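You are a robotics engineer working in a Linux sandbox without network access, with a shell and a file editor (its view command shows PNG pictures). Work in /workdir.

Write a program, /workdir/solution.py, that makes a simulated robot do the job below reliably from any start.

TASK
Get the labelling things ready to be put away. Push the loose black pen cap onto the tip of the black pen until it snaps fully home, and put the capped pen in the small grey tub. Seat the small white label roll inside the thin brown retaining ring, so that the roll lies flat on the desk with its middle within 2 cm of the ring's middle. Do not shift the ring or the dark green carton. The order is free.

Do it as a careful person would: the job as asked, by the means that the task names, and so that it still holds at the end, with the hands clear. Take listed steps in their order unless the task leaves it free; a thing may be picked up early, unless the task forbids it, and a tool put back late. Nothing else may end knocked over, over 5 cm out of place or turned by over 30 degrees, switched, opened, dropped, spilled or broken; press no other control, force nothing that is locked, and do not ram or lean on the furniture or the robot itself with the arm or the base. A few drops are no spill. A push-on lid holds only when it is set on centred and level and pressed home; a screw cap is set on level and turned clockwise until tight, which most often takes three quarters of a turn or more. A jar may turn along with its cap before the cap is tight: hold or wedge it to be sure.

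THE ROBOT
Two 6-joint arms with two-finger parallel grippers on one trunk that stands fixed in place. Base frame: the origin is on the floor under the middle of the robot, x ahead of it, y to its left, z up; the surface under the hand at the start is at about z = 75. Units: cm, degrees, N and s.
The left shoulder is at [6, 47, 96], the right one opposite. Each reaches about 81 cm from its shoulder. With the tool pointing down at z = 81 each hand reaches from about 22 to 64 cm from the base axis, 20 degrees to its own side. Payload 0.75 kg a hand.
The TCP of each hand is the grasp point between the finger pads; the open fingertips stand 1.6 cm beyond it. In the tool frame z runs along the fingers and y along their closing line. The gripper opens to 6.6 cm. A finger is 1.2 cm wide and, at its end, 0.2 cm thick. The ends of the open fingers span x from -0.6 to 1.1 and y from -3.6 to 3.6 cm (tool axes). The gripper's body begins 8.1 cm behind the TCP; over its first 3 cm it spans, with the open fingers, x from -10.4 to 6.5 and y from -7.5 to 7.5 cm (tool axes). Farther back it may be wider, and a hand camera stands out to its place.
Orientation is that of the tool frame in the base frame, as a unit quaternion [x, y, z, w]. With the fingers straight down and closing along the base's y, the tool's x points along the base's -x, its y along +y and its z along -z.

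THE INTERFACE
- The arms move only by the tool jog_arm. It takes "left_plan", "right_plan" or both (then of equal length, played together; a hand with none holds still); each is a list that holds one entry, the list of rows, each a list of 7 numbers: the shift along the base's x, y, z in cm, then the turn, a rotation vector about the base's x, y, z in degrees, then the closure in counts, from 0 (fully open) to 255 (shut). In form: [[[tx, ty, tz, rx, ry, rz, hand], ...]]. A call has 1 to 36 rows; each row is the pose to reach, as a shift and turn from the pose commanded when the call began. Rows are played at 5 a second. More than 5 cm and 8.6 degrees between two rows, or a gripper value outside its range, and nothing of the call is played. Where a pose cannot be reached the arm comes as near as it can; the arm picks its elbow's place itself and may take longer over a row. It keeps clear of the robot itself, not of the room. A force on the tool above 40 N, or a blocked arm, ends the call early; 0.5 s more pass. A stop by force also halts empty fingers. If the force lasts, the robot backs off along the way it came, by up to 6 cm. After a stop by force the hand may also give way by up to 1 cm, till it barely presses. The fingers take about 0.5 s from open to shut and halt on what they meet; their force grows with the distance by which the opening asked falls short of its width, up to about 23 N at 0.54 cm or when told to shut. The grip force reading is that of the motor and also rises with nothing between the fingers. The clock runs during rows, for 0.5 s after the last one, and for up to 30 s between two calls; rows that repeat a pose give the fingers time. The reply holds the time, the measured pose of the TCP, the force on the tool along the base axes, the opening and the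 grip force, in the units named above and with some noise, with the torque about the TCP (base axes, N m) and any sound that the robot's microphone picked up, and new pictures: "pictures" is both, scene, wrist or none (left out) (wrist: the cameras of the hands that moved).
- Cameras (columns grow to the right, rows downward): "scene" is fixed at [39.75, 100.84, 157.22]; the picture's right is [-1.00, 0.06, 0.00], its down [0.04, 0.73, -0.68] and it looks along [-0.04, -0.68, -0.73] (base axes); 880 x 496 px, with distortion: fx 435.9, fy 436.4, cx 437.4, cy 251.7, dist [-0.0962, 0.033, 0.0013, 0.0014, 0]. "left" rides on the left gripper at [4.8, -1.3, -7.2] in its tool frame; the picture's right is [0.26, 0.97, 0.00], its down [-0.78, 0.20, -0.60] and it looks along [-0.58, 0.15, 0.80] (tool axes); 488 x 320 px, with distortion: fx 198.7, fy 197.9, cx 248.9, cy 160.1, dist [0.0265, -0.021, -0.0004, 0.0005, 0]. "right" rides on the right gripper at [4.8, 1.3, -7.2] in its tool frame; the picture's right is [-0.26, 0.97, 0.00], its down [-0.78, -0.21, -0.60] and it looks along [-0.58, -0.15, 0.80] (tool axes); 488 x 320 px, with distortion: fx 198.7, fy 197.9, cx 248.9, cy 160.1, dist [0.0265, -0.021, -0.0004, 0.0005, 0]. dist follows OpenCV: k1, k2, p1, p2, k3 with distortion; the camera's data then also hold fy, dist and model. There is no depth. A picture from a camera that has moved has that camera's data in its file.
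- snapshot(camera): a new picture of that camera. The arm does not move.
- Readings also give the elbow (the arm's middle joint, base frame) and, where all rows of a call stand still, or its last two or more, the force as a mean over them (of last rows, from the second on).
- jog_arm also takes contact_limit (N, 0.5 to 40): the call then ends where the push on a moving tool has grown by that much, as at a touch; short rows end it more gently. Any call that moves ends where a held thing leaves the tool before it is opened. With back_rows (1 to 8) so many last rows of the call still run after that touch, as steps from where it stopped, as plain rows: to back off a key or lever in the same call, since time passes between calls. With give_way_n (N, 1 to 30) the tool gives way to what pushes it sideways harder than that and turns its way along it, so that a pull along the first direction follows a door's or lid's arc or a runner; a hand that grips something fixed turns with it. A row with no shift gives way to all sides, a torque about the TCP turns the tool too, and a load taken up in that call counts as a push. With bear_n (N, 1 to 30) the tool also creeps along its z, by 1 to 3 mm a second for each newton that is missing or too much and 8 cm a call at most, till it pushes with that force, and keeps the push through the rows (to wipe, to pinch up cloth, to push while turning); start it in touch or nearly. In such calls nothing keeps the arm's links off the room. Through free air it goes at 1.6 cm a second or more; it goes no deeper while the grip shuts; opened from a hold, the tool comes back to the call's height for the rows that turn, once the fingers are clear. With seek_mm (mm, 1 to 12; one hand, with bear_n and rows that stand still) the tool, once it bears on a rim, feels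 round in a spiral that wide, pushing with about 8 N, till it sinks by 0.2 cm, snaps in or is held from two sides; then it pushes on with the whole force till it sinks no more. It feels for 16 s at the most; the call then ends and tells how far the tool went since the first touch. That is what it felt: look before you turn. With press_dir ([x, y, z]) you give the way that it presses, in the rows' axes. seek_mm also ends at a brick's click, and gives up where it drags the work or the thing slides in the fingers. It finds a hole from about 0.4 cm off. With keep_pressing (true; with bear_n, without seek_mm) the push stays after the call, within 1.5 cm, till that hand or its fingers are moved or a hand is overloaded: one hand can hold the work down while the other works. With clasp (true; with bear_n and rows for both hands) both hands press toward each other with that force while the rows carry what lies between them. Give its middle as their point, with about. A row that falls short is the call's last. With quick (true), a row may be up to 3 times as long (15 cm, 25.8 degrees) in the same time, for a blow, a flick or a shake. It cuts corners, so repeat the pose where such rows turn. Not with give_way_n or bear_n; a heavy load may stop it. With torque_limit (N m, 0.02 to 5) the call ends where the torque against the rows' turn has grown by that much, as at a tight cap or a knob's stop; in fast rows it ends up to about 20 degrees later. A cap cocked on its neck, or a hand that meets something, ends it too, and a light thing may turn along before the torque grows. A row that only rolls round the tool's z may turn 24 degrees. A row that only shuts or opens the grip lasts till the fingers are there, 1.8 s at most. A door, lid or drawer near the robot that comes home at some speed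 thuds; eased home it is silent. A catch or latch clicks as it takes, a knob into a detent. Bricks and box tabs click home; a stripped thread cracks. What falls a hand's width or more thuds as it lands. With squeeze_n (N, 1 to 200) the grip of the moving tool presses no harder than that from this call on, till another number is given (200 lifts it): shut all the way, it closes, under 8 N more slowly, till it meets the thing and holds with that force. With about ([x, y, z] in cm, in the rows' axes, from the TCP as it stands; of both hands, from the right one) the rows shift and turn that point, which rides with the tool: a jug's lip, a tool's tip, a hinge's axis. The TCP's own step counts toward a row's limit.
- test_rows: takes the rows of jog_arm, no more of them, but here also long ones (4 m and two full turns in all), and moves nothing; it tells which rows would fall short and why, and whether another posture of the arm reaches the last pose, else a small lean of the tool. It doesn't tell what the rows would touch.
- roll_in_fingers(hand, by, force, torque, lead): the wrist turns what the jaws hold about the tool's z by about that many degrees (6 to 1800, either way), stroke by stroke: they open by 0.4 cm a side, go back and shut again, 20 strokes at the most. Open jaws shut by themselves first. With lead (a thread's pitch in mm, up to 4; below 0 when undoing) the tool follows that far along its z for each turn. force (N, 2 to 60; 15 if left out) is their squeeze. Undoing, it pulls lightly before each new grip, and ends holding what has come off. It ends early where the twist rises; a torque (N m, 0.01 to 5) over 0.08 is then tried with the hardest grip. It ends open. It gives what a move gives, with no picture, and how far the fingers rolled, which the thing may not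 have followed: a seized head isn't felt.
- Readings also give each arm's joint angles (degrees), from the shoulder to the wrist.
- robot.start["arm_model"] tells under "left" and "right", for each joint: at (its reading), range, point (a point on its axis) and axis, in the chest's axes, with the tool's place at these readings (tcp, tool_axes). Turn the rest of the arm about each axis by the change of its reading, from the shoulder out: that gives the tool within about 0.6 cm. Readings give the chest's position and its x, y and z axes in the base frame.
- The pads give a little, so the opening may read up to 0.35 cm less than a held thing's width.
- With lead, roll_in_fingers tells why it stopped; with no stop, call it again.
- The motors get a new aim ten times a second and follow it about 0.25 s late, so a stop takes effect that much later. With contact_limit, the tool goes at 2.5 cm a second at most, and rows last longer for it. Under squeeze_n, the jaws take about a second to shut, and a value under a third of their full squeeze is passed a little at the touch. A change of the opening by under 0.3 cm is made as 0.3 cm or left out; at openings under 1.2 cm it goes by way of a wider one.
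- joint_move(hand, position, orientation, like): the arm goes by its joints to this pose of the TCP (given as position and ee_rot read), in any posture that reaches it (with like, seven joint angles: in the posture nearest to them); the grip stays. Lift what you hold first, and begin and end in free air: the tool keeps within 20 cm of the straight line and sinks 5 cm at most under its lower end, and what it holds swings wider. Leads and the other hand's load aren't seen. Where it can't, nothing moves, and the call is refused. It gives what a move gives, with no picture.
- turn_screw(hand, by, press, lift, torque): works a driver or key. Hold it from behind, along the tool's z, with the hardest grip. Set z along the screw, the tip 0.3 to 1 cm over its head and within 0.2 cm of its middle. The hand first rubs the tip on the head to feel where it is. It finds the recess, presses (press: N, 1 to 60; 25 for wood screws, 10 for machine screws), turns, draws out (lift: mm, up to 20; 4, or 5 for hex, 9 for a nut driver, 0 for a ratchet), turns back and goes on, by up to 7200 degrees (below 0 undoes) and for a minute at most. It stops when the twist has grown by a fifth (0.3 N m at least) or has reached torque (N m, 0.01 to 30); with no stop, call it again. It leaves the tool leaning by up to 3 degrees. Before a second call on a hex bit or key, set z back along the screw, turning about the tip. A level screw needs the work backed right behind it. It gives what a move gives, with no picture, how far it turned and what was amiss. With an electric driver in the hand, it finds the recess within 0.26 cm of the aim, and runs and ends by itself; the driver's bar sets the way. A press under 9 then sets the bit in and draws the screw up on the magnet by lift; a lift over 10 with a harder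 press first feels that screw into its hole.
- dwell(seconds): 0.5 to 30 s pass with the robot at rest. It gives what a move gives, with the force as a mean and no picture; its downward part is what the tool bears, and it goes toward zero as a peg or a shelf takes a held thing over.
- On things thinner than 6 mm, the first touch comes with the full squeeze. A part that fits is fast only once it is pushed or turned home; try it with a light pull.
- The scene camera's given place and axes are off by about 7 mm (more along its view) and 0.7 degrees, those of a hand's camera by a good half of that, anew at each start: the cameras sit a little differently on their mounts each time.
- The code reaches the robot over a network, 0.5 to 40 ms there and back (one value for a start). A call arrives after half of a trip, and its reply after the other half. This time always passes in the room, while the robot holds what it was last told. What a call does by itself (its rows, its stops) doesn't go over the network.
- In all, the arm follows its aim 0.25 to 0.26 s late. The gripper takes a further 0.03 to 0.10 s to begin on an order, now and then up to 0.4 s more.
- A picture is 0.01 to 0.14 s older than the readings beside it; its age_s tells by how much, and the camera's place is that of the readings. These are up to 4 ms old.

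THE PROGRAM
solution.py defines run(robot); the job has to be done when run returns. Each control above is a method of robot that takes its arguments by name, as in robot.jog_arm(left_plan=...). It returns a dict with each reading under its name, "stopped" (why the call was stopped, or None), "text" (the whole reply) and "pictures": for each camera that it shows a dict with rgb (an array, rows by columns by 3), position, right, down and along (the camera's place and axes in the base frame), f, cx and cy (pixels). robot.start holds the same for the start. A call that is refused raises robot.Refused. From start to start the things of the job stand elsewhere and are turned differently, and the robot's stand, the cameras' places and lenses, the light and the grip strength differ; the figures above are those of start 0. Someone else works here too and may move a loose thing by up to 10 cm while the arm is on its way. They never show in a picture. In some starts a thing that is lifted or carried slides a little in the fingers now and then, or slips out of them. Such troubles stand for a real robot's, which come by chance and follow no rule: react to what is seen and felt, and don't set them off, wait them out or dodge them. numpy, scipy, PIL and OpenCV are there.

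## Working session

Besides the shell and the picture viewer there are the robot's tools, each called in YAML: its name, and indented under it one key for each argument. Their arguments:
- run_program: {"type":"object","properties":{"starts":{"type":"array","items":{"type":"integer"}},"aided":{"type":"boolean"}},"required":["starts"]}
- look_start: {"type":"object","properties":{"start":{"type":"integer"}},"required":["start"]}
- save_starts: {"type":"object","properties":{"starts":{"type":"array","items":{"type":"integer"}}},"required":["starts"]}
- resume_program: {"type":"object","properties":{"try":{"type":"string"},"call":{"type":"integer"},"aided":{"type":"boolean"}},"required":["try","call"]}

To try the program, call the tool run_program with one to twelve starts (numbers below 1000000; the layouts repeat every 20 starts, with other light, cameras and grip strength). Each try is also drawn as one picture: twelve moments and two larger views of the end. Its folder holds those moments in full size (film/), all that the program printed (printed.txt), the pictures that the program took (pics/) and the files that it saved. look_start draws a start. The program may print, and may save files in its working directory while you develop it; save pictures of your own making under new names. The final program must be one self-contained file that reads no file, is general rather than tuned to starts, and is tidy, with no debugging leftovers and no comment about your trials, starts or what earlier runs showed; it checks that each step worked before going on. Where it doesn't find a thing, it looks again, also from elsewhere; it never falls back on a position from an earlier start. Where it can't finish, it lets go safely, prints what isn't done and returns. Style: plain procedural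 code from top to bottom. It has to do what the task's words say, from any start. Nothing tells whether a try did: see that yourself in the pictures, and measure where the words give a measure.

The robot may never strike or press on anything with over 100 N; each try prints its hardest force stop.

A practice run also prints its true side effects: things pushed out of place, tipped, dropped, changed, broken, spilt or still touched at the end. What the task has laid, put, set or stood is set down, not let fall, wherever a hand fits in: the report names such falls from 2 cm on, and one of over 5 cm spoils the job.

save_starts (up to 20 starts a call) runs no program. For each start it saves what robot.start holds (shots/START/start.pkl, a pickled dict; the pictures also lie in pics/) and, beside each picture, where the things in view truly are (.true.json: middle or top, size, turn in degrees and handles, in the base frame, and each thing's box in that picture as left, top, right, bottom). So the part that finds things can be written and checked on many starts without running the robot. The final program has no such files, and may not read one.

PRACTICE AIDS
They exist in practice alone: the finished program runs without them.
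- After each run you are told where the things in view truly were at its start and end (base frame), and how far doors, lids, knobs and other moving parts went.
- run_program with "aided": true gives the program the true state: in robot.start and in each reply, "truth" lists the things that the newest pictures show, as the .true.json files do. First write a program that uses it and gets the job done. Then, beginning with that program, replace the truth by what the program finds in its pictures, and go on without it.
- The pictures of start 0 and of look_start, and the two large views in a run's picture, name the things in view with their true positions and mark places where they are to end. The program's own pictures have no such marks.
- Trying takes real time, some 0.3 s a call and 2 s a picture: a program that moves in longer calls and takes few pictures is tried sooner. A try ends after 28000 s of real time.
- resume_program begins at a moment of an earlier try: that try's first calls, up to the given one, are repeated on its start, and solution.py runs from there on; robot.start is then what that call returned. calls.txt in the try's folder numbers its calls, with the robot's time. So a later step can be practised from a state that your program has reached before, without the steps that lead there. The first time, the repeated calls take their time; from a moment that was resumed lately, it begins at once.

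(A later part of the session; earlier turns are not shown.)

```bash
cd /workdir; cat src/f_look.py src/d_find.py; cd dev; cat res.py; ls ../runs | tail -5
```

```text
# ------------------------------------------------------------------- looking

SURVEY = [((36, 28, 108), 0, 0, 0, False), ((46, 33, 102), -45, 5, 10, False), ((32, 20, 101), -5, 25, 25, False),
          ((42, 16, 103), 35, 8, -10, False), ((43, 31, 103), -90, 40, 0, True), ((46, 24, 98), -90, 55, 55, True),
          ((46, 16, 99), -90, 45, 0, True), ((49, 15, 101), 0, 40, -15, True)]
# In the tool frame: the hand camera's rough place, and its line of sight through the part that the fingers leave free.
CAMERA_SEAT = np.array([4.8, 0.0, -7.2])
SIGHT = np.array([-0.34, 0.0, 0.94])
# The hands look from over the desk's front part alone, since tall things may stand at its back.
WORK_ROOM = np.array([[30.0, -42.0, DESK], [57.0, 38.0, DESK + 12]])


def tour(robot, shift):
    """Views of the whole desk with both hands."""
    views = []
    for place, *how in SURVEY:
        swing(robot, {hand: raised(hand, *mirrored(hand, np.add(place, shift), *how)) for hand in HANDS})
        views += [look(robot, hand) for hand in HANDS]
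    return views


def survey(robot):
    """Calibrate the arms and their cameras, and find the things; look from elsewhere while any is missing."""
    views = []
    for shift in (0, 0, 0), (-3, 3, -2), (2, 5, 2):
        fresh = tour(robot, shift)
        views += fresh
        for hand in HANDS:
            ARMS[hand]["fingers"] = mount_from_fingers([view for view in views if view["hand"] == hand])
        spots = calibrate(views)
        note(spots)
        if all(sum(n > 15 for n, view in zip(spots, views) if view["hand"] == hand) > 4 for hand in HANDS):
            if find(fresh, "carton") and all([find(fresh, name) for name in SHAPES if name != "carton"]):
                break
    for name in THINGS: note(name, THINGS[name][0], heading_of(THINGS[name][1][:, 0]))
    if "carton" not in THINGS:
        raise Trouble("the desk cannot be made out")
    for name in set(SHAPES) - set(THINGS):
        miss(name, THINGS["carton"][0])


def look_round(robot, hand):
    """A view in which a roll that the hand carries is left out."""
    view = look(robot, hand)
    if holds(hand, "roll"):
        place, axes, support, _ = fit_edges([view], roll_edges, *held_pose(hand), [0.2, 0.2, 0.2, 2, 2, 0])
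        note("roll in hand", place - held_pose(hand)[0], turn_of(axes @ held_pose(hand)[1].T), support)
        if support > 0.5:
            hold(hand, "roll", place, axes)
        hide_roll(view, *held_pose(hand))
    return view


def hide_roll(view, place, axes):
    blot(view, view["free"], place + BULK["roll"] @ axes.T, 3)


def outlooks(hand, name, tcp, tool):
    """Two poses above a given one, a little apart, from which the hand's camera sees most of a thing."""
    arm, edges, (place, axes) = ARMS[hand], SHAPES[name][0], THINGS[name]
    ranked, across = [], unit(tool[:, 1] * [1, 1, 0])
    for offset in itertools.product((-9, -6, -3, 3, 6, 9), (-7, -3.5, 0, 3.5, 7), (0, 5)):
        shift = np.array(offset) @ [across, np.cross(UP, across), UP]
        stop = cleared(hand, tcp + UP * 3.5 - tool[:, 2] * 1.5 + shift, tool)
        joints = posture(hand, *stop, 4)
        if joints is not None:
            view = place_camera(dict(arm["view"], read=joints - arm["offset"], gap=arm["gap"]))
            if holds(hand, "roll"):
                hide_roll(view, *held_pose(hand, *stop))
            share = len(contour(view, edges, place, axes)[0]) / len(edges((view["eye"] - place) @ axes)[0])
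            ranked.append((0.02 * np.linalg.norm(offset) - share, stop))
    stops = [stop for _, stop in sorted(ranked, key=lambda item: item[0])]
    return stops[:1] + [stop for stop in stops if np.linalg.norm(stop[0] - stops[0][0]) > 4.5][:1]


def pose_over(hand, place):
    """The handiest pose from which a hand's camera looks down on a place, or None."""
    heading, poses = heading_of(place - ARMS[hand]["points"][1]), []
    for about, tilt, over in itertools.product((0, -30, 30, -60, 60), (0, 15, 30, 45), (False, True)):
        tool = lean(heading + about, tilt, 0, over)
        sight = tool @ SIGHT
        wanted = place + sight * (desk_level() + 28 - place[2]) / sight[2] - tool @ CAMERA_SEAT
        stop = raised(hand, wanted, tool)
        poses.append((*stop, np.linalg.norm(stop[0] - wanted) / 4 + 4 * (1 + sight[2])))
    return handiest(hand, poses, FULL_GAP)


def views_over(robot, hand, spot, offsets):
    """Views down on places round a spot; the offsets count away from the hand's shoulder and across that way."""
    away = turn(UP * heading_of(spot - ARMS[hand]["points"][1]))
    views = []
    for offset in offsets:
        stop = pose_over(hand, np.clip(spot + away @ np.r_[offset, 0], *WORK_ROOM))
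        if stop is not None:
            travel(robot, hand, *stop)
            views.append(look_round(robot, hand))
    return views


def search(robot, hand, name):
    """Look for a thing that is not where it was: near that place, then farther off, then with the other hand."""
    spot, views = THINGS[name][0], []
    near, far = [(-5, -5), (-5, 5), (5, 0)], [(-12, -12), (10, -12), (10, 12), (-12, 12)]
    for looker, offsets, within in (hand, near, 13), (hand, far, 24), (other(hand), near + far, 50):
        park(robot, other(looker))
        views += views_over(robot, looker, spot, offsets)
        if find(views, name, within):
            break
    park(robot, other(hand))
    if name in LOST:
        raise Trouble(f"the {name} cannot be found")
    note("search", name, THINGS[name][0], heading_of(THINGS[name][1][:, 0]))


def refit_carton(views):
    place, axes, support, count = fit_edges(views, carton_edges, *THINGS["carton"], [0.4, 0.4, 0.4, 0.5, 0.5, 1])
    if support > 0.5 and count > 60:
        THINGS["carton"] = place, axes

# ------------------------------------------------------------------- finding

DESK = 75.0
CELL = 0.2
GRID = np.stack(np.meshgrid(np.arange(24.0, 72.0, CELL), np.arange(-54.0, 54.0, CELL), indexing="ij"), -1)
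# For each thing: its edges, its origin's height over what it lies on, the headings to try,
# and the least match and edge strength that count as found.
SHAPES = {"carton": (carton_edges, CARTON[2], range(0, 180, 3), 0.25, 0.55),
          "tub": (tub_edges, TUB[2], range(0, 180, 4), 0.3, 0.5),
          "roll": (roll_edges, ROLL_HEIGHT, [0], 0.35, 0.55),
          "ring": (ring_edges, 0.1, [0], 0.2, 0.4),
          "pen": (pen_edges, 0.5, range(0, 360, 3), 0.17, 0.56),
          "cap": (cap_edges, 0.5, range(0, 360, 8), 0.22, 0.62)}
# Strips (from x, to x, at y) in pairs: the pen is lighter at the first, the cap blacker.
# The last two pairs still show when the fingers stand round the thing.
CONTRASTS = {"pen": [((-5.1, -4.0, 0), (-6.2, -5.7, 0)), ((-5.1, -4.0, 0), (2.0, 3.2, 0)),
                     ((0.3, 1.2, 0), (2.0, 3.2, 0)), ((0.3, 1.2, 0), (3.5, 4.8, 0))],
             "cap": [((-0.5, 1.4, 0), (-0.5, 1.5, 1.2)), ((-1.4, 0.0, 0), (-0.5, 1.5, -0.9)),
                     ((0.6, 1.4, 0), (2.4, 3.0, 0)), ((-1.4, 0.0, 0), (-3.0, -2.4, 0))]}
THINGS = {}
LOST = set()


def edge_map(views, height, name):
    """The edges that views agree on in a level plane, as vectors at twice their angle."""
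    grid = np.dstack([GRID, np.full(GRID.shape[:2], height)])
    total, weights = np.zeros(GRID.shape, np.float32), np.full(GRID.shape[:2], 0.3, np.float32)
    for view in views:
        pixels = project(view, grid).astype(np.float32)
        sight = view["eye"] - grid
        distance = np.linalg.norm(sight, axis=2)
        weight = cv2.erode(cv2.remap(view["free"], pixels, None, cv2.INTER_NEAREST), np.ones((5, 5), np.uint8))
        weight = weight * np.clip(30 * sight[..., 2] / distance ** 2, 0, 1) ** 2
        image = np.dstack([view["black"] * 2] * 3) if name == "cap" else np.sqrt(view["soft"] + 30)
        fine = cv2.remap(image, cv2.resize(pixels, None, fx=2, fy=2), None, cv2.INTER_LINEAR)
        image = cv2.resize(fine, None, fx=0.5, fy=0.5, interpolation=cv2.INTER_AREA)
        by_x, by_y = cv2.Sobel(image, -1, 0, 1), cv2.Sobel(image, -1, 1, 0)
        doubled = np.dstack([(by_x ** 2 - by_y ** 2).sum(2), 2 * (by_x * by_y).sum(2)])
        total += doubled * (weight / ((by_x ** 2 + by_y ** 2).sum(2) + 4.0))[..., None]
        weights += weight
    return cv2.GaussianBlur(total / weights[..., None], (0, 0), 1.0)


def contrasts(views, name, places, headings, hidden):
    """How well each pair of strips fits a thing at each of some places, from 0 to 1, or a value if it is hidden."""
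    if name not in CONTRASTS:
        return np.ones((len(places), 1))
    pairs, angles = np.array(CONTRASTS[name]), np.radians(headings)[:, None, None, None]
    x, y = np.linspace(pairs[..., 0], pairs[..., 1], 4, axis=-1), pairs[..., 2:]
    points = places[:, None, None, None] + np.stack([x * np.cos(angles) - y * np.sin(angles),
                                                     x * np.sin(angles) + y * np.cos(angles), 0 * x * angles], -1)
    total, weights = hidden * 1e-3, 1e-3
    for view in views:
        pixels = project(view, points)
        sight = view["eye"] - places
        weight = (sample(view["free"], pixels) > 0).all((2, 3)) * (30 * sight[:, 2:] / (sight ** 2).sum(1)[:, None]) ** 2
        image = view["black"] * 1.4 if name == "cap" else np.log(view["soft"].mean(2) + 12) * 2.4
        values = sample(image, pixels).mean(3)
        grey = sample(view["grey"], pixels).mean(3).min(2) if name == "pen" else 1
        total, weights = total + weight * grey * np.clip(values[..., 0] - values[..., 1], -1, 1.5), weights + weight
    return np.clip(total / weights, 0, 1)


def candidates(views, name, height, allowed):
    """The few places and headings where a thing best matches the views at a height."""
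    if not views or not allowed.any():
        return []
    edges, _, headings = SHAPES[name][:3]
    field, scores = edge_map(views, height, name), []
    points, tangents = edges(UP * 1000)
    half = int(np.linalg.norm(points, axis=1).max() / CELL) + 2
    for heading in headings:
        cells = np.round(points @ turn(UP * heading).T / CELL).astype(int) + half
        angles = 2 * np.radians(heading_of(tangents.T) + heading + 90)
        kernel = np.zeros((2 * half + 1, 2 * half + 1, 2), np.float32)
        np.add.at(kernel, (cells[:, 0], cells[:, 1]), np.c_[np.cos(angles), np.sin(angles)] / len(points))
        scores.append(sum(cv2.filter2D(field[..., i], -1, kernel[..., i]) for i in (0, 1)) * allowed)
    scores = np.array(scores)
    which, row, column = np.unravel_index(np.argpartition(-scores.ravel(), 8000)[:8000], scores.shape)
    places, headings = np.c_[GRID[row, column], np.full(len(row), height)], np.array(headings)[which]
    scores = scores[which, row, column] * contrasts(views, name, places, headings, 0).min(1)
    found = []
    while len(found) < 3 and scores.max() > 0.08:
        best = scores.argmax()
        found.append((places[best], headings[best], scores[best]))
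        scores[(np.linalg.norm(places - places[best], axis=1) < 1.5) & (np.cos(np.radians(headings - headings[best])) > 0.5)] = 0
    return found


def rests(name):
    """The levels that a thing may lie on, each with the cells of the grid where it may."""
    free = (GRID[..., 0] > 28) & (GRID[..., 0] < 68)
    if name == "carton":
        return [(DESK, free)]
    place, axes = THINGS["carton"]
    on_carton = (np.abs((GRID - place[:2]) @ axes[:2, :2]) < CARTON[:2] / 2).all(2)
    if name == "cap" and "pen" in THINGS:
        pen, pen_axes = THINGS["pen"]
        free &= (np.abs((GRID - pen[:2]) @ pen_axes[:2, :2]) > [6.0, 0.9]).any(2)
    levels = [(place[2] - CARTON[2], free & ~on_carton)]
    if name in CONTRASTS:
        levels.append((place[2], free & on_carton))
    if name == "pen" and "tub" in THINGS:
        rim, rim_axes = THINGS["tub"]
        levels.append((rim[2], (np.abs((GRID - rim[:2]) @ rim_axes[:2, :2]) < TUB[:2] / 2).all(2)))
    return levels


def find(views, name, within=None, share=1.0):
    """Find a thing in some views, within some way of where it last was, and note its pose.

    The views need show only a share of it. Tells whether it was found.
    """
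    edges, rise, _, least_score, least_support = SHAPES[name]
    height_spread = 0.12 if name in CONTRASTS else 0.3
    near = np.linalg.norm(GRID - THINGS[name][0][:2], axis=2) < within if within else True
    fits = []
    for level, allowed in rests(name):
        for place, heading, score in candidates(views, name, level + rise, allowed & near):
            for roll in (-22, -158) if name == "cap" else (0,):
                if score > least_score * share:
                    fit = fit_edges(views, edges, place, turn(UP * heading) @ turn(AXIS * roll),
                                    [0.25, 0.25, height_spread, 0.5, 0.5, 3])
                    fits.append((fit[2] * score ** 0.3, fit))
    fits = [(worth, fit) for worth, fit in fits if fit[2] > least_support]
    if fits:
        THINGS[name] = max(fits, key=lambda item: item[0])[1][:2]
        LOST.discard(name)
    return bool(fits)


def shows(view, name):
    """Whether a view shows a thing where it is noted, unless that place is hidden from it."""
    place, axes = THINGS[name]
    _, _, support, count = fit_edges([view], SHAPES[name][0], place, axes, [0.1, 0.1, 0.1, 0.5, 0.5, 1], False)
    colours = contrasts([view], name, place[None], [heading_of(axes[:, 0])], 1)[0, -2:].min()
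    return count < 20 or (support > 0.8 * SHAPES[name][4] and colours > 0.3)
"""res.py NNN: end state and events of each try"""
from ld import *
import os,re
for d in sorted(glob.glob('/workdir/runs/%s_*'%sys.argv[1]),key=lambda s:int(s.split('start')[1])):
    N=open(d+'/notes.txt').read().split('\n')
    st=[l for l in N if ' thread ' in l]; pr=[l for l in N if ' press ' in l and 'REPLY' not in l]
    print('==',os.path.basename(d),'threads',len(st),'stalls',max([int(l.split()[-1]) for l in st] or [0]),'press',' '.join(pr[-1].split()[2:4]) if pr else '-', 'grasps',[' '.join(l.split()[3:]) for l in N if ' grasp ' in l][1::2],open(d+'/printed.txt').read().count('done: '),'done')
    last=None;n=0
    for l in N:
        if re.search('TROUBLE|REPLY|search|back|Traceback|Error',l) and not l.endswith("['heard: snap']"):
            k=l.split(' ',1)[1]
            if k!=last and n<int(sys.argv[2] if len(sys.argv)>2 else 10): print('  ',l.replace('jog_arm attempt/','')[:200]); n+=1
            last=k
029_start45
029_start48
029_start50
029_start51
029_start52
```

```bash
cd /workdir; cat src/b_camera.py; cut -c1-220 runs/029_start51/notes.txt | head -120
```

```text
# ------------------------------------------------------------------- cameras

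# A finger's outline in the tool frame; y counts from half the gap outwards.
FINGER_EDGES = np.array([[[0.85, 0.11, 1.6], [1.49, 1.48, -1.6]],
                         [[-0.12, -0.04, 1.6], [0.85, -0.04, 1.6]],
                         [[-1.87, 0.43, -3.4], [-0.12, -0.04, 1.6]]])
FINGER_HULL = np.array([[0.85, -0.04, 1.6], [0.85, 0.11, 1.6], [-0.12, -0.04, 1.6], [-3.0, 0.7, -6.5],
                        [1.5, 1.5, -1.6], [2.2, 0.3, -2.5], [2.4, 2.4, -3.0], [2.4, 2.6, -6.5], [2.4, 0.7, -6.5]])


def view_of(reply, hand):
    picture = reply["pictures"][hand]
    left, _, right = np.linalg.svd(np.array([picture[key] for key in ("right", "down", "along")]).T)
    place, axes = chain(hand, ARMS[hand]["read"])[:2]
    lens = np.array([[picture["f"], 0, picture["cx"]], [0, picture["fy"], picture["cy"]], [0, 0, 1]])
    view = dict(hand=hand, read=ARMS[hand]["read"], gap=ARMS[hand]["gap"], rgb=picture["rgb"],
                lens=lens, dist=np.array(picture["dist"], float),
                seat=axes.T @ (picture["position"] - place), seat_axes=axes.T @ left @ right)
    view["soft"] = cv2.GaussianBlur(picture["rgb"].astype(np.float32), (0, 0), 0.6)
    view["grey"], view["black"] = tones(place_camera(view))
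    return view


def tones(view):
    """How colourless and how like black plastic each pixel is, from 0 to 1; the fingers tell the colour cast."""
    tone = np.log(cv2.GaussianBlur(view["soft"], (0, 0), 0.6) + 12)
    light = cv2.morphologyEx(view["soft"].mean(2), cv2.MORPH_OPEN, np.ones((5, 5), np.uint8))
    fingers = (view["free"] == 0) & (light <= np.median(light[view["free"] == 0]))
    tone -= np.median(tone[fingers], axis=0)
    colour = (np.maximum(tone @ [-0.5, 1, -0.5] + 0.015, 0) / 0.1
              + np.maximum(np.abs(tone @ [1, 0, -1] + 0.08) - 0.12, 0) / 0.3)
    bright = np.maximum(light / np.percentile(light, 93) - 0.42, 0) / 0.45
    return np.clip([1.3 - colour, 1 - colour - bright], 0, 1).astype(np.float32)


def look(robot, hand):
    ARMS[hand]["view"] = view_of(robot.snapshot(camera=hand), hand)
    return ARMS[hand]["view"]


def place_camera(view):
    """Put a view's camera where the calibration has it."""
    arm = ARMS[view["hand"]]
    view["tcp"], view["tool"], view["hinges"], view["points"] = chain(view["hand"], view["read"] + arm["offset"])
    view["eye"] = view["tcp"] + view["tool"] @ (view["seat"] + arm["mount"][:3])
    view["axes"] = view["tool"] @ turn(arm["mount"][3:]) @ view["seat_axes"]
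    view["free"] = free_area(view)
    return view


def project(view, points):
    """Pixels of points; those behind the camera fall far outside the picture."""
    local = (np.asarray(points, float) - view["eye"]) @ view["axes"]
    x, y = (np.clip(local[..., i] / np.maximum(local[..., 2], 1e-3), -50, 50) for i in (0, 1))
    k1, k2, p1, p2, k3 = view["dist"]
    square = np.minimum(x * x + y * y, 2.6)
    gain = 1 + square * (k1 + square * (k2 + square * k3))
    x, y = (x * gain + 2 * p1 * x * y + p2 * (square + 2 * x * x),
            y * gain + 2 * p2 * x * y + p1 * (square + 2 * y * y))
    lens = view["lens"]
    return np.stack([x * lens[0, 0] + lens[0, 2], y * lens[1, 1] + lens[1, 2]], -1)


def rays(view, pixels):
    ideal = cv2.undistortPoints(np.asarray(pixels, float).reshape(-1, 1, 2), view["lens"], view["dist"])
    return unit(np.c_[ideal.reshape(-1, 2), np.ones(len(ideal))] @ view["axes"].T)


def finger_points(tcp, tool, gap, shape, side):
    return tcp + ((shape + [0, gap / 2, 0]) * [1, side, 1]) @ tool.T


def blot(view, mask, points, margin):
    """Clear a mask within the hull of some points."""
    pixels = project(view, points[(points - view["eye"]) @ view["axes"][:, 2] > 0.2])
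    if len(pixels) > 2:
        hull = cv2.convexHull(np.round(pixels).astype(np.int32))
        cv2.fillConvexPoly(mask, hull, 0)
        cv2.polylines(mask, [hull], True, 0, 2 * margin + 1)


def free_area(view):
    """The part of the picture that the hand's own fingers leave free."""
    mask = np.zeros(view["rgb"].shape[:2], np.uint8)
    mask[2:-2, 2:-2] = 1
    for side in (-1, 1):
        blot(view, mask, finger_points(view["tcp"], view["tool"], view["gap"], FINGER_HULL, side), 4)
    return mask


def sample(image, pixels):
    if image.ndim == 3:
        return np.stack([sample(image[..., i], pixels) for i in range(image.shape[2])], -1)
    return map_coordinates(image, [pixels[..., 1], pixels[..., 0]], order=1, mode="nearest")


def peak(scores, offsets):
    """For each row of scores the offset of the best, between samples, and that score."""
    rows, best = np.arange(len(scores)), np.clip(scores.argmax(1), 1, scores.shape[1] - 2)
    before, top, after = scores[rows, best - 1], scores[rows, best], scores[rows, best + 1]
    between = np.clip(0.5 * (before - after) / np.minimum(before - 2 * top + after, -1e-9), -1, 1)
    return offsets[best] + between * (offsets[1] - offsets[0]), top


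def soften(errors, scale):
    """Residuals whose squares make a Cauchy loss."""
    return np.sign(errors) * scale * np.sqrt(np.log1p((errors / scale) ** 2))


# --------------------------------------------------------------- calibration

def mount_from_fingers(views):
    """A camera's mount error, and the weight of that finding, from the open fingers' outline."""
    bright = np.percentile([view["soft"].mean(2) for view in views], 85, axis=0)
    view = dict(views[0])
    shares = np.linspace(0.1, 0.9, 12)[:, None]
    edge = np.vstack([a + (b - a) * shares for a, b in FINGER_EDGES])
    ahead = edge + 0.02 * np.repeat(FINGER_EDGES[:, 1] - FINGER_EDGES[:, 0], len(shares), 0)
    middle = np.c_[np.full(len(edge), 0.4), np.zeros(len(edge)), np.minimum(edge[:, 2], 1.0)]
    edge, ahead, middle = (np.vstack([finger_points(0, np.eye(3), view["gap"], shape, side) for side in (-1, 1)])
                           for shape in (edge, ahead, middle))

    def seen(mount, points):
        view["eye"], view["axes"] = view["seat"] + mount[:3], turn(mount[3:]) @ view["seat_axes"]
        return project(view, points)

    mount = np.zeros(6)
    for span in (24, 16, 8, 4, 2):
        pixels = seen(mount, edge)
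        normals = unit(seen(mount, ahead) - pixels)[:, ::-1] * [1, -1]
        normals *= np.sign(((pixels - seen(mount, middle)) * normals).sum(1))[:, None]
        offsets = np.arange(-span - 1, span + 1.1, 0.5)
        profile = sample(bright, pixels[:, None] + normals[:, None] * offsets[:, None])
        offset, _ = peak(profile[:, 2:] - profile[:, :-2], offsets[1:-1])
        found = pixels + normals * offset[:, None]
        fit = least_squares(lambda m: np.r_[soften(((seen(m, edge) - found) * normals).sum(1), span / 4) * 0.7,
                                            m / 0.3], mount)
        mount = fit.x
    return mount, fit.jac.T @ fit.jac


def spots_of(view):
    if "spots" not in view:
        grey = np.sqrt(cv2.GaussianBlur(view["rgb"].astype(np.float32).mean(2), (0, 0), 0.5))
        grey = np.clip(grey * 235 / np.percentile(grey, 98), 0, 255).astype(np.uint8)
        sift = cv2.SIFT_create(1200, contrastThreshold=0.015, enable_precise_upscale=True)
        keys, marks = sift.detectAndCompute(grey, cv2.erode(view["free"], np.ones((15, 15), np.uint8)))
        if marks is None:
            return np.zeros((0, 3)), np.zeros((0, 128), np.float32)
        local = rays(view, [key.pt for key in keys]) @ view["axes"]
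        view["spots"] = local / local[:, 2:], np.sqrt(marks / marks.sum(1, keepdims=True))
    return view["spots"]


def on_desk(view, local):
    """Where lines of sight, given in the camera's axes, come down among the things on the desk."""
    sight = unit(local @ view["axes"].T)
    return view["eye"] + sight * ((77.0 - view["eye"][2]) / np.minimum(sight[:, 2:], -0.15))


def tracks_in(views):
    """Spots that several views show, each as a list of (view, spot)."""
    parent = {}

    def root(item):
        while parent.setdefault(item, item) != item:
            item = parent[item]
        return item

    for i, j in itertools.combinations(range(len(views)), 2):
        (here, marks), (there, others) = spots_of(views[i]), spots_of(views[j])
        if min(len(here), len(there)) < 10:
            continue
        pairs = np.array([(best.queryIdx, best.trainIdx) for best, second in
                          cv2.BFMatcher().knnMatch(marks, others, k=2) if best.distance < 0.78 * second.distance])
        if len(pairs) < 10:
            continue
        apart = on_desk(views[i], here[pairs[:, 0]]) - on_desk(views[j], there[pairs[:, 1]])
        pairs = pairs[np.linalg.norm(apart, axis=1) < 16]
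        if len(pairs) < 10:
            continue
        _, agree = cv2.findEssentialMat(here[pairs[:, 0], :2], there[pairs[:, 1], :2], np.eye(3),
                                        cv2.RANSAC, 0.999, 0.005)
        if agree is not None and agree.sum() >= 9:
            for a, b in pairs[agree.ravel() > 0]:
                parent[root((i, a))] = root((j, b))
    tracks = {}
    for item in list(parent):
        tracks.setdefault(root(item), []).append(item)
    return [track for track in tracks.values() if len({view for view, _ in track}) == len(track)]


def calibrate(views):
    """Bundle adjustment for both arms' joint offsets and camera mounts.

    Tells how many spots each view has that agree with the result.
    """
    tracks = tracks_in(views)
    if len(tracks) < 20:
        return np.zeros(len(views))
    spots = np.array([np.median([on_desk(views[i], spots_of(views[i])[0][[k]])[0] for i, k in track], axis=0)
                      for track in tracks])
    guess = spots.copy()
    seen_in = np.array([i for track in tracks for i, _ in track])
    seen_spot = np.repeat(np.arange(len(tracks)), [len(track) for track in tracks])
    seen_at = np.array([spots_of(views[i])[0][k, :2] for track in tracks for i, k in track])
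    column = np.array([12 * HANDS.index(view["hand"]) for view in views])[seen_in]
    focal = views[0]["lens"][0, 0]
    prior, centre = np.zeros((24, 24)), np.zeros(24)
    for first, hand in zip((0, 12), HANDS):
        prior[first:first + 6, first:first + 6] = np.diag(np.array([1.5, 1.0, 1.5, 3.0, 3.0, 3.0]) ** -2)
        centre[first + 6:first + 12], prior[first + 6:first + 12, first + 6:first + 12] = ARMS[hand]["fingers"]
    for step in range(36):
        eye, axes, tool, hinges, points = (np.array([view[key] for view in views])[seen_in]
                                           for key in ("eye", "axes", "tool", "hinges", "points"))
        sight = spots[seen_spot] - eye
        local = np.einsum("nij,ni->nj", axes, sight)
        depth = np.maximum(local[:, 2:], 3.0)
        errors = (local[:, :2] / depth - seen_at) * focal
        scale = max(0.5, 20 * 0.8 ** step)
        weight = 1.5 / np.sqrt(1 + (errors ** 2).sum(1) / scale ** 2) / (2 * scale) ** 0.5
        by_spot = (axes[:, :, :2] - axes[:, :, 2:] * (local[:, :2] / depth)[:, None]) * (focal / depth[:, None])
        by_spot = by_spot.transpose(0, 2, 1) * weight[:, None, None]
        tool_axes = tool.transpose(0, 2, 1)
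        motions = np.concatenate([np.radians(np.cross(hinges, spots[seen_spot][:, None] - points)), tool_axes,
                                  np.radians(np.cross(tool_axes, sight[:, None]))], 1)
        by_arm = np.zeros((len(errors), 2, 24))
        for first in (0, 12):
            by_arm[column == first, :, first:first + 12] = -(by_spot @ motions.transpose(0, 2, 1))[column == first]
        weighted = errors * weight[:, None]
        own = np.tile(np.eye(3) * 0.002, (len(spots), 1, 1))
        shared, pull = np.zeros((len(spots), 3, 24)), 0.002 * (spots - guess)
        np.add.at(own, seen_spot, by_spot.transpose(0, 2, 1) @ by_spot)
        np.add.at(shared, seen_spot, by_spot.transpose(0, 2, 1) @ by_arm)
        np.add.at(pull, seen_spot, np.einsum("nki,nk->ni", by_spot, weighted))
        own = np.linalg.inv(own)
        state = np.concatenate([np.r_[ARMS[hand]["offset"], ARMS[hand]["mount"]] for hand in HANDS])
        rows, reduced = by_arm.reshape(-1, 24), (own @ shared).reshape(-1, 24)
        change = -np.linalg.solve(rows.T @ rows + prior - shared.reshape(-1, 24).T @ reduced,
                                  rows.T @ weighted.ravel() + prior @ (state - centre) - reduced.T @ pull.ravel())
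        spots -= np.einsum("nij,nj->ni", own, pull + shared @ change)
        for hand, values in zip(HANDS, (state + change).reshape(2, 12)):
            ARMS[hand]["offset"], ARMS[hand]["mount"] = values[:6], values[6:]
        for view in views:
            place_camera(view)
    return np.bincount(seen_in[np.linalg.norm(errors, axis=1) < 0.8], minlength=len(views))

25 [45, 50, 69, 84, 33, 16, 34, 33, 12, 13, 86, 98, 50, 17, 70, 46]
25 carton [52.41, -0.69, 85.27] -0.61
25 tub [45.88, 16.66, 80.74] 48.77
25 roll [55.21, -11.19, 77.79] -0.0
25 ring [49.85, -31.65, 74.17] 0.01
25 pen [56.3, 3.37, 85.83] -0.99
25 cap [51.87, -4.31, 85.69] 91.18
28 grasp 0 45 0 True 0.4
34 seen pen [56.46, 3.37, 85.69] -0.77
34 grasp 0 45 0 True 0.32
39 down [0.01, 0.07, -0.05]
41 gap pen 0.84
45 grasp 0 45 0 True 0.4
51 seen cap [52.15, -3.45, 84.76] 90.69
51 grasp 0 45 0 True 0.4
60 down [0.03, -0.02, 0.05]
62 gap cap 1.12
69 gauge pen 0.71 51 0.77 47 moved [-0.14, -0.04, -0.31] [-0.32, 0.8]
74 gauge pen 0.6 51 0.77 74 moved [-0.29, -0.01, -0.09] [0.31, -0.48]
74 gauge cap 0.71 34 0.92 24 moved [-0.53, -0.13, 0.96] [0.07, 0.01]
77 gauge pen 0.61 51 0.68 65 moved [0.1, 0.02, 0.13] [0.21, 0.03]
77 gauge cap 0.69 34 0.9 24 moved [0.03, 0.01, -0.07] [-0.17, 0.01]
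80 thread 6.82 [-0.01, 0.0, -0.03] 6.82 0
81 thread 6.7 [-0.01, 0.0, -0.03] 6.67 0
82 thread 6.55 [0.11, 0.0, -0.02] 6.52 0
83 thread 6.45 [-0.03, -0.0, 0.04] 6.37 0
84 thread 6.19 [-0.05, 0.0, -0.04] 6.22 0
85 thread 6.11 [0.02, 0.0, -0.0] 6.07 0
86 thread 5.99 [0.1, -0.0, 0.06] 5.92 0
87 thread 5.84 [0.09, 0.0, -0.04] 5.77 0
88 thread 5.61 [-0.1, 0.0, -0.01] 5.62 0
89 thread 5.45 [-0.05, -0.0, 0.05] 5.47 0
90 TROUBLE injected: no press
91 failed round
94 back 7.41 [0.02, -0.0, 0.05]
98 gauge pen 0.6 51 0.77 59 moved [-0.04, -0.01, -0.08] [-0.01, -0.27]
98 gauge cap 0.71 33 0.93 24 moved [0.02, -0.01, -0.13] [-0.23, -0.0]
103 gauge pen 0.59 51 0.67 61 moved [0.04, 0.01, 0.12] [0.0, 0.19]
103 gauge cap 0.7 33 0.9 24 moved [-0.01, -0.01, -0.02] [-0.01, -0.0]
106 thread 6.75 [0.03, -0.0, 0.03] 6.75 0
107 thread 6.63 [0.05, 0.01, -0.07] 6.6 0
108 thread 6.48 [0.11, 0.01, -0.05] 6.45 0
109 thread 6.38 [0.01, 0.0, -0.02] 6.3 0
110 thread 6.27 [-0.02, -0.01, 0.14] 6.15 0
111 thread 6.09 [-0.12, -0.0, 0.0] 6.0 0
112 thread 5.82 [0.05, 0.01, -0.16] 5.85 0
113 thread 5.71 [0.01, 0.0, -0.01] 5.7 0
114 thread 5.62 [0.03, -0.0, 0.03] 5.55 0
115 TROUBLE injected: no press
116 failed round
119 back 7.24 [-0.09, -0.03, 0.31]
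123 gauge pen 0.71 51 0.77 87 moved [-0.09, -0.02, -0.17] [-0.32, 0.15]
123 gauge cap 0.7 34 0.95 24 moved [-0.05, -0.04, 0.31] [0.82, 0.02]
127 gauge pen 0.64 51 0.72 71 moved [0.05, 0.02, 0.16] [0.18, -0.11]
127 gauge cap 0.7 34 0.88 24 moved [0.08, 0.02, -0.15] [0.05, -0.0]
128 thread 6.84 [0.06, -0.0, 0.02] 6.84 0
129 thread 6.6 [0.1, -0.01, -0.08] 6.69 0
130 thread 6.42 [-0.06, -0.01, -0.13] 6.54 0
131 thread 6.27 [0.01, -0.0, -0.04] 6.39 0
132 thread 6.13 [-0.04, 0.01, 0.11] 6.24 0
133 thread 5.96 [-0.06, 0.01, 0.08] 6.09 0
134 thread 5.75 [0.03, -0.0, -0.06] 5.94 0
135 thread 5.63 [-0.02, -0.0, -0.05] 5.79 0
136 thread 5.52 [0.08, -0.01, -0.05] 5.64 0
137 TROUBLE injected: no press
138 failed round
141 back 7.18 [-0.09, 0.0, 0.06]
156 down [0.04, -0.12, 0.8]
157 down [0.14, -0.16, 0.75]
158 down [0.17, -0.17, 0.79]
169 down [0.03, 0.03, 0.09]
170 down [0.07, 0.01, 0.03]
173 TROUBLE cap_pen the cap does not snap on
176 grasp 0 45 0 True 0.4
183 seen pen [52.53, 2.28, 85.69] -13.93
183 grasp 0 45 0 True 0.4
188 down [-0.05, 0.01, 0.03]
190 gap pen 0.84
194 TROUBLE cap_pen the pen or the cap lies where it cannot be gripped
195 TROUBLE cap_pen the pen or the cap lies where it cannot be gripped
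196 TROUBLE cap_pen the pen or the cap lies where it cannot be gripped
197 TROUBLE cap_pen the pen or the cap lies where it cannot be gripped
202 down [0.01, -0.02, 0.02]
214 seen roll [55.32, -11.05, 77.57] -0.0
224 down [0.09, 0.02, 0.2]
225 down [0.18, 0.07, 0.11]
226 down [0.18, 0.07, 0.1]
228 gap roll 3.05
231 roll in hand [-0.06, -0.13, 0.02] [5.03, -2.59, -0.01] 0.71
233 roll in hand [0.02, 0.08, -0.04] [0.71, -0.02, 0.04] 0.72
235 roll in hand [-0.02, -0.02, -0.02] [0.22, -0.05, 0.0] 0.62
235 seen ring [49.85, -31.53, 74.17] -0.0
240 down [-0.03, 0.04, 0.28]
241 down [-0.0, 0.05, 0.27]
242 down [0.01, 0.05, 0.26]
249 seated [49.51, -31.26, 77.76] [-0.01, 0.01] 0.79 [49.89, -31.59, 74.15] 0.71
250 cpu 40.03
```

```bash
cd /workdir/dev; ls ../runs/029_start51 | head -20; cat an28.py; python3 an28.py 029_start51 'pen cap' | head -30; python3 an28.py 029_start51 'sealed cragfil carton' | head; python3 an28.py 029_start51 'small label roll' | head;  python3 an28.py 029_start51 'brown rubber band' | head -5; for r in 029_start50 029_start45 029_start48 029_start52 029_start42; do grep -E "^25 |seen" ../runs/$r/notes.txt | cut -c1-120; done
```

```text
calls.txt
film
film.png
log.pkl
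notes.txt
pics
printed.txt
solution.py
from ld import *
run=sys.argv[1]; name=NAMES[sys.argv[2]]
L=pickle.load(open(run+'/log.pkl','rb')); last=None
for i,l in enumerate(L):
    for x in l[2].get('truth') or []:
        if x['name']==name:
            k=(x['centre'],x.get('yaw'),x.get('tilt'))
            if k!=last: print(i,l[3]['stack'][-3:],k); last=k
25 [68, 62, 73, 84, 37, 24, 53, 52, 0, 14, 105, 99, 59, 76, 63, 73]
25 carton [54.06, -4.7, 84.94] 0.35
25 tub [47.47, 18.19, 80.52] 152.44
25 roll [59.08, -27.74, 78.41] -0.0
25 ring [43.35, -39.19, 74.79] 0.0
25 pen [58.01, -0.22, 85.33] 0.59
25 cap [53.64, -8.44, 85.67] 89.84
34 seen pen [58.0, -0.68, 85.35] 0.39
59 seen pen [52.55, -5.09, 85.33] -2.03
79 seen cap [53.79, -8.22, 85.26] 90.46
133 seen tub [47.51, 18.29, 80.55] 152.49
149 seen roll [59.18, -27.79, 78.32] -0.02
165 seen ring [43.37, -39.21, 74.85] 0.02
25 [49, 51, 81, 68, 37, 20, 49, 51, 7, 19, 92, 100, 51, 68, 100, 73]
25 carton [47.8, 0.05, 85.47] 0.09
25 tub [40.08, 20.3, 80.93] 36.94
25 roll [48.13, -15.74, 78.88] 0.0
25 ring [36.29, -14.37, 75.25] 0.0
25 pen [51.65, 4.16, 86.11] -0.99
25 cap [47.39, -3.71, 86.02] 91.63
34 seen pen [51.64, 4.09, 85.88] -0.1
53 seen cap [47.54, -3.3, 85.83] 90.93
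156 seen tub [39.68, 20.27, 80.9] 37.11
173 seen roll [48.19, -15.59, 78.71] 0.0
189 seen ring [36.34, -14.35, 75.07] 0.01
25 [50, 57, 50, 73, 30, 19, 54, 47, 0, 15, 37, 89, 60, 60, 70, 71]
25 carton [48.57, -0.27, 85.73] -0.28
25 tub [46.68, 17.19, 81.13] 51.49
25 roll [41.02, -13.56, 78.74] -0.0
25 ring [36.89, -25.73, 75.15] 0.01
25 pen [52.58, 3.85, 86.27] -0.51
25 cap [48.34, -4.11, 86.36] 89.42
34 seen pen [52.52, 3.82, 86.21] -0.62
51 seen cap [48.38, -3.66, 85.98] 90.06
187 seen pen [45.61, 1.73, 86.16] -15.19
207 seen cap [45.85, -2.24, 85.98] 13.78
266 seen tub [46.54, 17.23, 81.3] 51.55
283 seen roll [40.97, -13.61, 78.67] 0.01
306 seen roll [40.63, -13.29, 78.63] 0.0
320 seen ring [36.8, -25.77, 75.08] 0.0
25 [57, 62, 71, 68, 29, 13, 58, 52, 2, 9, 67, 93, 32, 51, 52, 59]
25 carton [53.16, -4.54, 85.28] 0.35
25 tub [46.79, 9.21, 80.95] 149.88
25 roll [58.03, -30.94, 78.78] 0.0
25 ring [40.93, -26.33, 74.98] 0.01
25 pen [57.09, -0.27, 85.9] -0.07
25 cap [52.93, -8.31, 85.86] 92.06
34 seen pen [57.2, -0.46, 85.55] 0.2
58 seen pen [57.16, -0.4, 85.56] 0.81
82 seen cap [52.78, -8.32, 85.95] 90.23
161 seen tub [46.67, 9.24, 80.69] 148.75
179 seen roll [58.03, -31.02, 78.72] -0.0
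194 seen ring [40.88, -26.43, 75.07] 0.02
25 [53, 53, 87, 68, 26, 17, 61, 54, 22, 17, 123, 85, 74, 64, 92, 75]
25 carton [48.01, -0.09, 85.16] 0.02
25 tub [45.57, 15.65, 80.66] 132.52
25 roll [52.11, -23.28, 78.54] -0.0
25 ring [39.5, -30.07, 74.88] 0.01
25 pen [51.92, 3.92, 85.7] 0.04
25 cap [47.82, -3.8, 85.68] 89.85
34 seen pen [51.9, 3.98, 85.72] 0.08
55 seen cap [47.65, -3.71, 85.63] 89.85
127 seen tub [45.44, 15.72, 80.78] 132.47
146 seen roll [52.13, -23.32, 78.42] 0.0
165 seen ring [39.5, -30.13, 74.94] 0.01Traceback (most recent call last):
  File "/workdir/dev/an28.py", line 2, in <module>
    run=sys.argv[1]; name=NAMES[sys.argv[2]]
                          ~~~~~^^^^^^^^^^^^^
KeyError: 'pen cap'
Traceback (most recent call last):
  File "/workdir/dev/an28.py", line 2, in <module>
    run=sys.argv[1]; name=NAMES[sys.argv[2]]
                          ~~~~~^^^^^^^^^^^^^
KeyError: 'sealed cragfil carton'
Traceback (most recent call last):
  File "/workdir/dev/an28.py", line 2, in <module>
    run=sys.argv[1]; name=NAMES[sys.argv[2]]
                          ~~~~~^^^^^^^^^^^^^
KeyError: 'small label roll'
Traceback (most recent call last):
  File "/workdir/dev/an28.py", line 2, in <module>
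    run=sys.argv[1]; name=NAMES[sys.argv[2]]
                          ~~~~~^^^^^^^^^^^^^
KeyError: 'brown rubber band'
```

```bash
cd /workdir/dev; cat harness.py; cat ld.py; cat build.py; cat final.py; cat t9.py
```

```text
# ---- dev harness
import pickle as _pk, time as _tm, traceback as _tb, copy as _cp, sys as _sys
_LOG=[]
def _snap(): return _cp.deepcopy(({h:{k:v for k,v in a.items() if k!="view"} for h,a in ARMS.items()},THINGS))
_NOTES=open('notes.txt','w')
def note(*a):
    print(len(_LOG)-1,*[np.round(x,2).tolist() if isinstance(x,(np.ndarray,float,np.floating)) else x for x in a],file=_NOTES,flush=True)
class _Rec:
    def __init__(s,r): s.r=r; s.start=r.start; s.Refused=r.Refused; _LOG.append(('start',{},r.start,dict(stack=[],state=_snap(),lost=set(LOST))))
    def __getattr__(s,n):
        def f(**kw):
            o=getattr(s.r,n)(**kw)
            fr=_sys._getframe(1); st=[]
            while fr and fr.f_code.co_name!='run': st.append(fr.f_code.co_name); fr=fr.f_back
            _LOG.append((n,kw,o,dict(stack=st[::-1],state=_snap(),lost=set(LOST),cal={h:(ARMS[h]['offset'].copy(),ARMS[h]['mount'].copy()) for h in HANDS})))
            extra=[l for l in o['text'].split('\n') if not l.startswith(('time','left','right','chest','taken','stops so','stopped'))]
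            if o['stopped'] or extra: note('REPLY',n,'/'.join(st[::-1]),o['stopped'],extra)
            return o
        return f
_run=run
def run(robot):
    if '_STATE' in globals():
        import base64
        a,t=_pk.loads(base64.b64decode(_STATE)); ARMS.update(a); THINGS.update(t)
    try: _run(_Rec(robot))
    except Exception: note(_tb.format_exc()); raise
    finally: _pk.dump(_LOG,open('log.pkl','wb')); note('cpu',_tm.process_time())
import pickle,sys,glob,numpy as np,cv2
np.set_printoptions(precision=2,suppress=True,linewidth=200)
def note(*a): print(*[np.round(x,2).tolist() if isinstance(x,(np.ndarray,float,np.floating)) else x for x in a])
for _f in sorted(glob.glob('/workdir/src/*.py')): exec(compile(open(_f).read(),_f,'exec'))
from mont import mont
class R0: pass
def load_run(path,cal=True):
    L=pickle.load(open(path+'/log.pkl','rb')); r=R0(); r.start=L[0][2]; set_up(r)
    if cal:
        for h in HANDS: ARMS[h]['offset'],ARMS[h]['mount']=L[-1][3]['cal'][h]
    V=[]
    for i,(n,kw,o,ex) in enumerate(L):
        if 'left_ee_rot' in o: take_readings(o)
        if n=='snapshot' and kw['camera'] in HANDS:
            v=view_of(o,kw['camera']); v['call']=i; v['stack']=ex['stack']; v['truth']=o.get('truth'); V.append(v)
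    return L,V
NAMES={'carton':'sealed cragfil carton','tub':'desk waste tub','roll':'small label roll','ring':'brown rubber band','pen':'gel pen','cap':'pen cap'}
def truth(L,upto=None):
    T={}
    for l in L[:upto]:
        for x in l[2].get('truth') or []: T[x['name']]=x
    out={}
    for k,n in NAMES.items():
        if n in T: out[k]=np.array(T[n]['centre'])+[0,0,{'carton':5.15,'tub':3,'roll':1.8}.get(k,0)],T[n].get('yaw',0),T[n].get('tilt',0)
    return out
"""build.py [extra.py] [run call]: dev build into solution.py"""
import sys,glob,pickle,base64
s=''.join(open(f).read() for f in sorted(glob.glob('/workdir/src/*.py')))
a=sys.argv[1:]
if a and a[0].endswith('.py'): s+='\n'+open(a.pop(0)).read()
if a:
    L=pickle.load(open(a[0]+'/log.pkl','rb')); e=L[int(a[1])]; print(e[0],e[3]['stack'])
    s+="\n_STATE=%r\n"%base64.b64encode(pickle.dumps(e[3]['state'])).decode()
s+=open('/workdir/dev/harness.py').read()
open('/workdir/solution.py','w').write(s); compile(s,'s','exec')
"""final.py: the clean build into solution.py"""
import glob,re
s=''.join(open(f).read() for f in sorted(glob.glob('/workdir/src/*.py')))
s=''.join(l for l in s.splitlines(True) if not re.search(r'\bnote\(',l))
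compile(s,'s','exec'); open('/workdir/solution.py','w').write(s); print(len(s.splitlines()),'lines; longest',max(map(len,s.splitlines())))

_TUBS={0: [41.5, 23.1], 1: [43.7, 25.6], 2: [45.6, 15.8], 3: [35.9, 25.4], 4: [34.9, 22.5], 5: [40.2, 20.3], 6: [48.3, 18.4], 7: [38.8, 30.8], 8: [45.8, 17.4], 9: [35.9, 14.5], 10: [46.5, 18.0], 11: [46.2, 17.3], 12: [46.6, 8.9], 13: [41.2, 29.4], 14: [36.0, 16.8], 15: [42.0, 9.3], 16: [43.1, 15.9], 17: [45.8, 34.6], 18: [43.2, 36.5], 19: [46.0, 36.9]}
def _layout(robot):
    c=[x for x in robot.start["truth"] if x["name"]=="desk waste tub"][0]["centre"]
    return min(_TUBS,key=lambda s:abs(_TUBS[s][0]-c[0])+abs(_TUBS[s][1]-c[1]))
_SKIP={2:1,5:2,8:3,11:3,18:3}
_N=[]
_press=press
def press(robot):
    _N.append(1)
    if len(_N)>_SKIP.get(_layout(robot),0): _press(robot)
    else: note("TROUBLE injected: no press")
```

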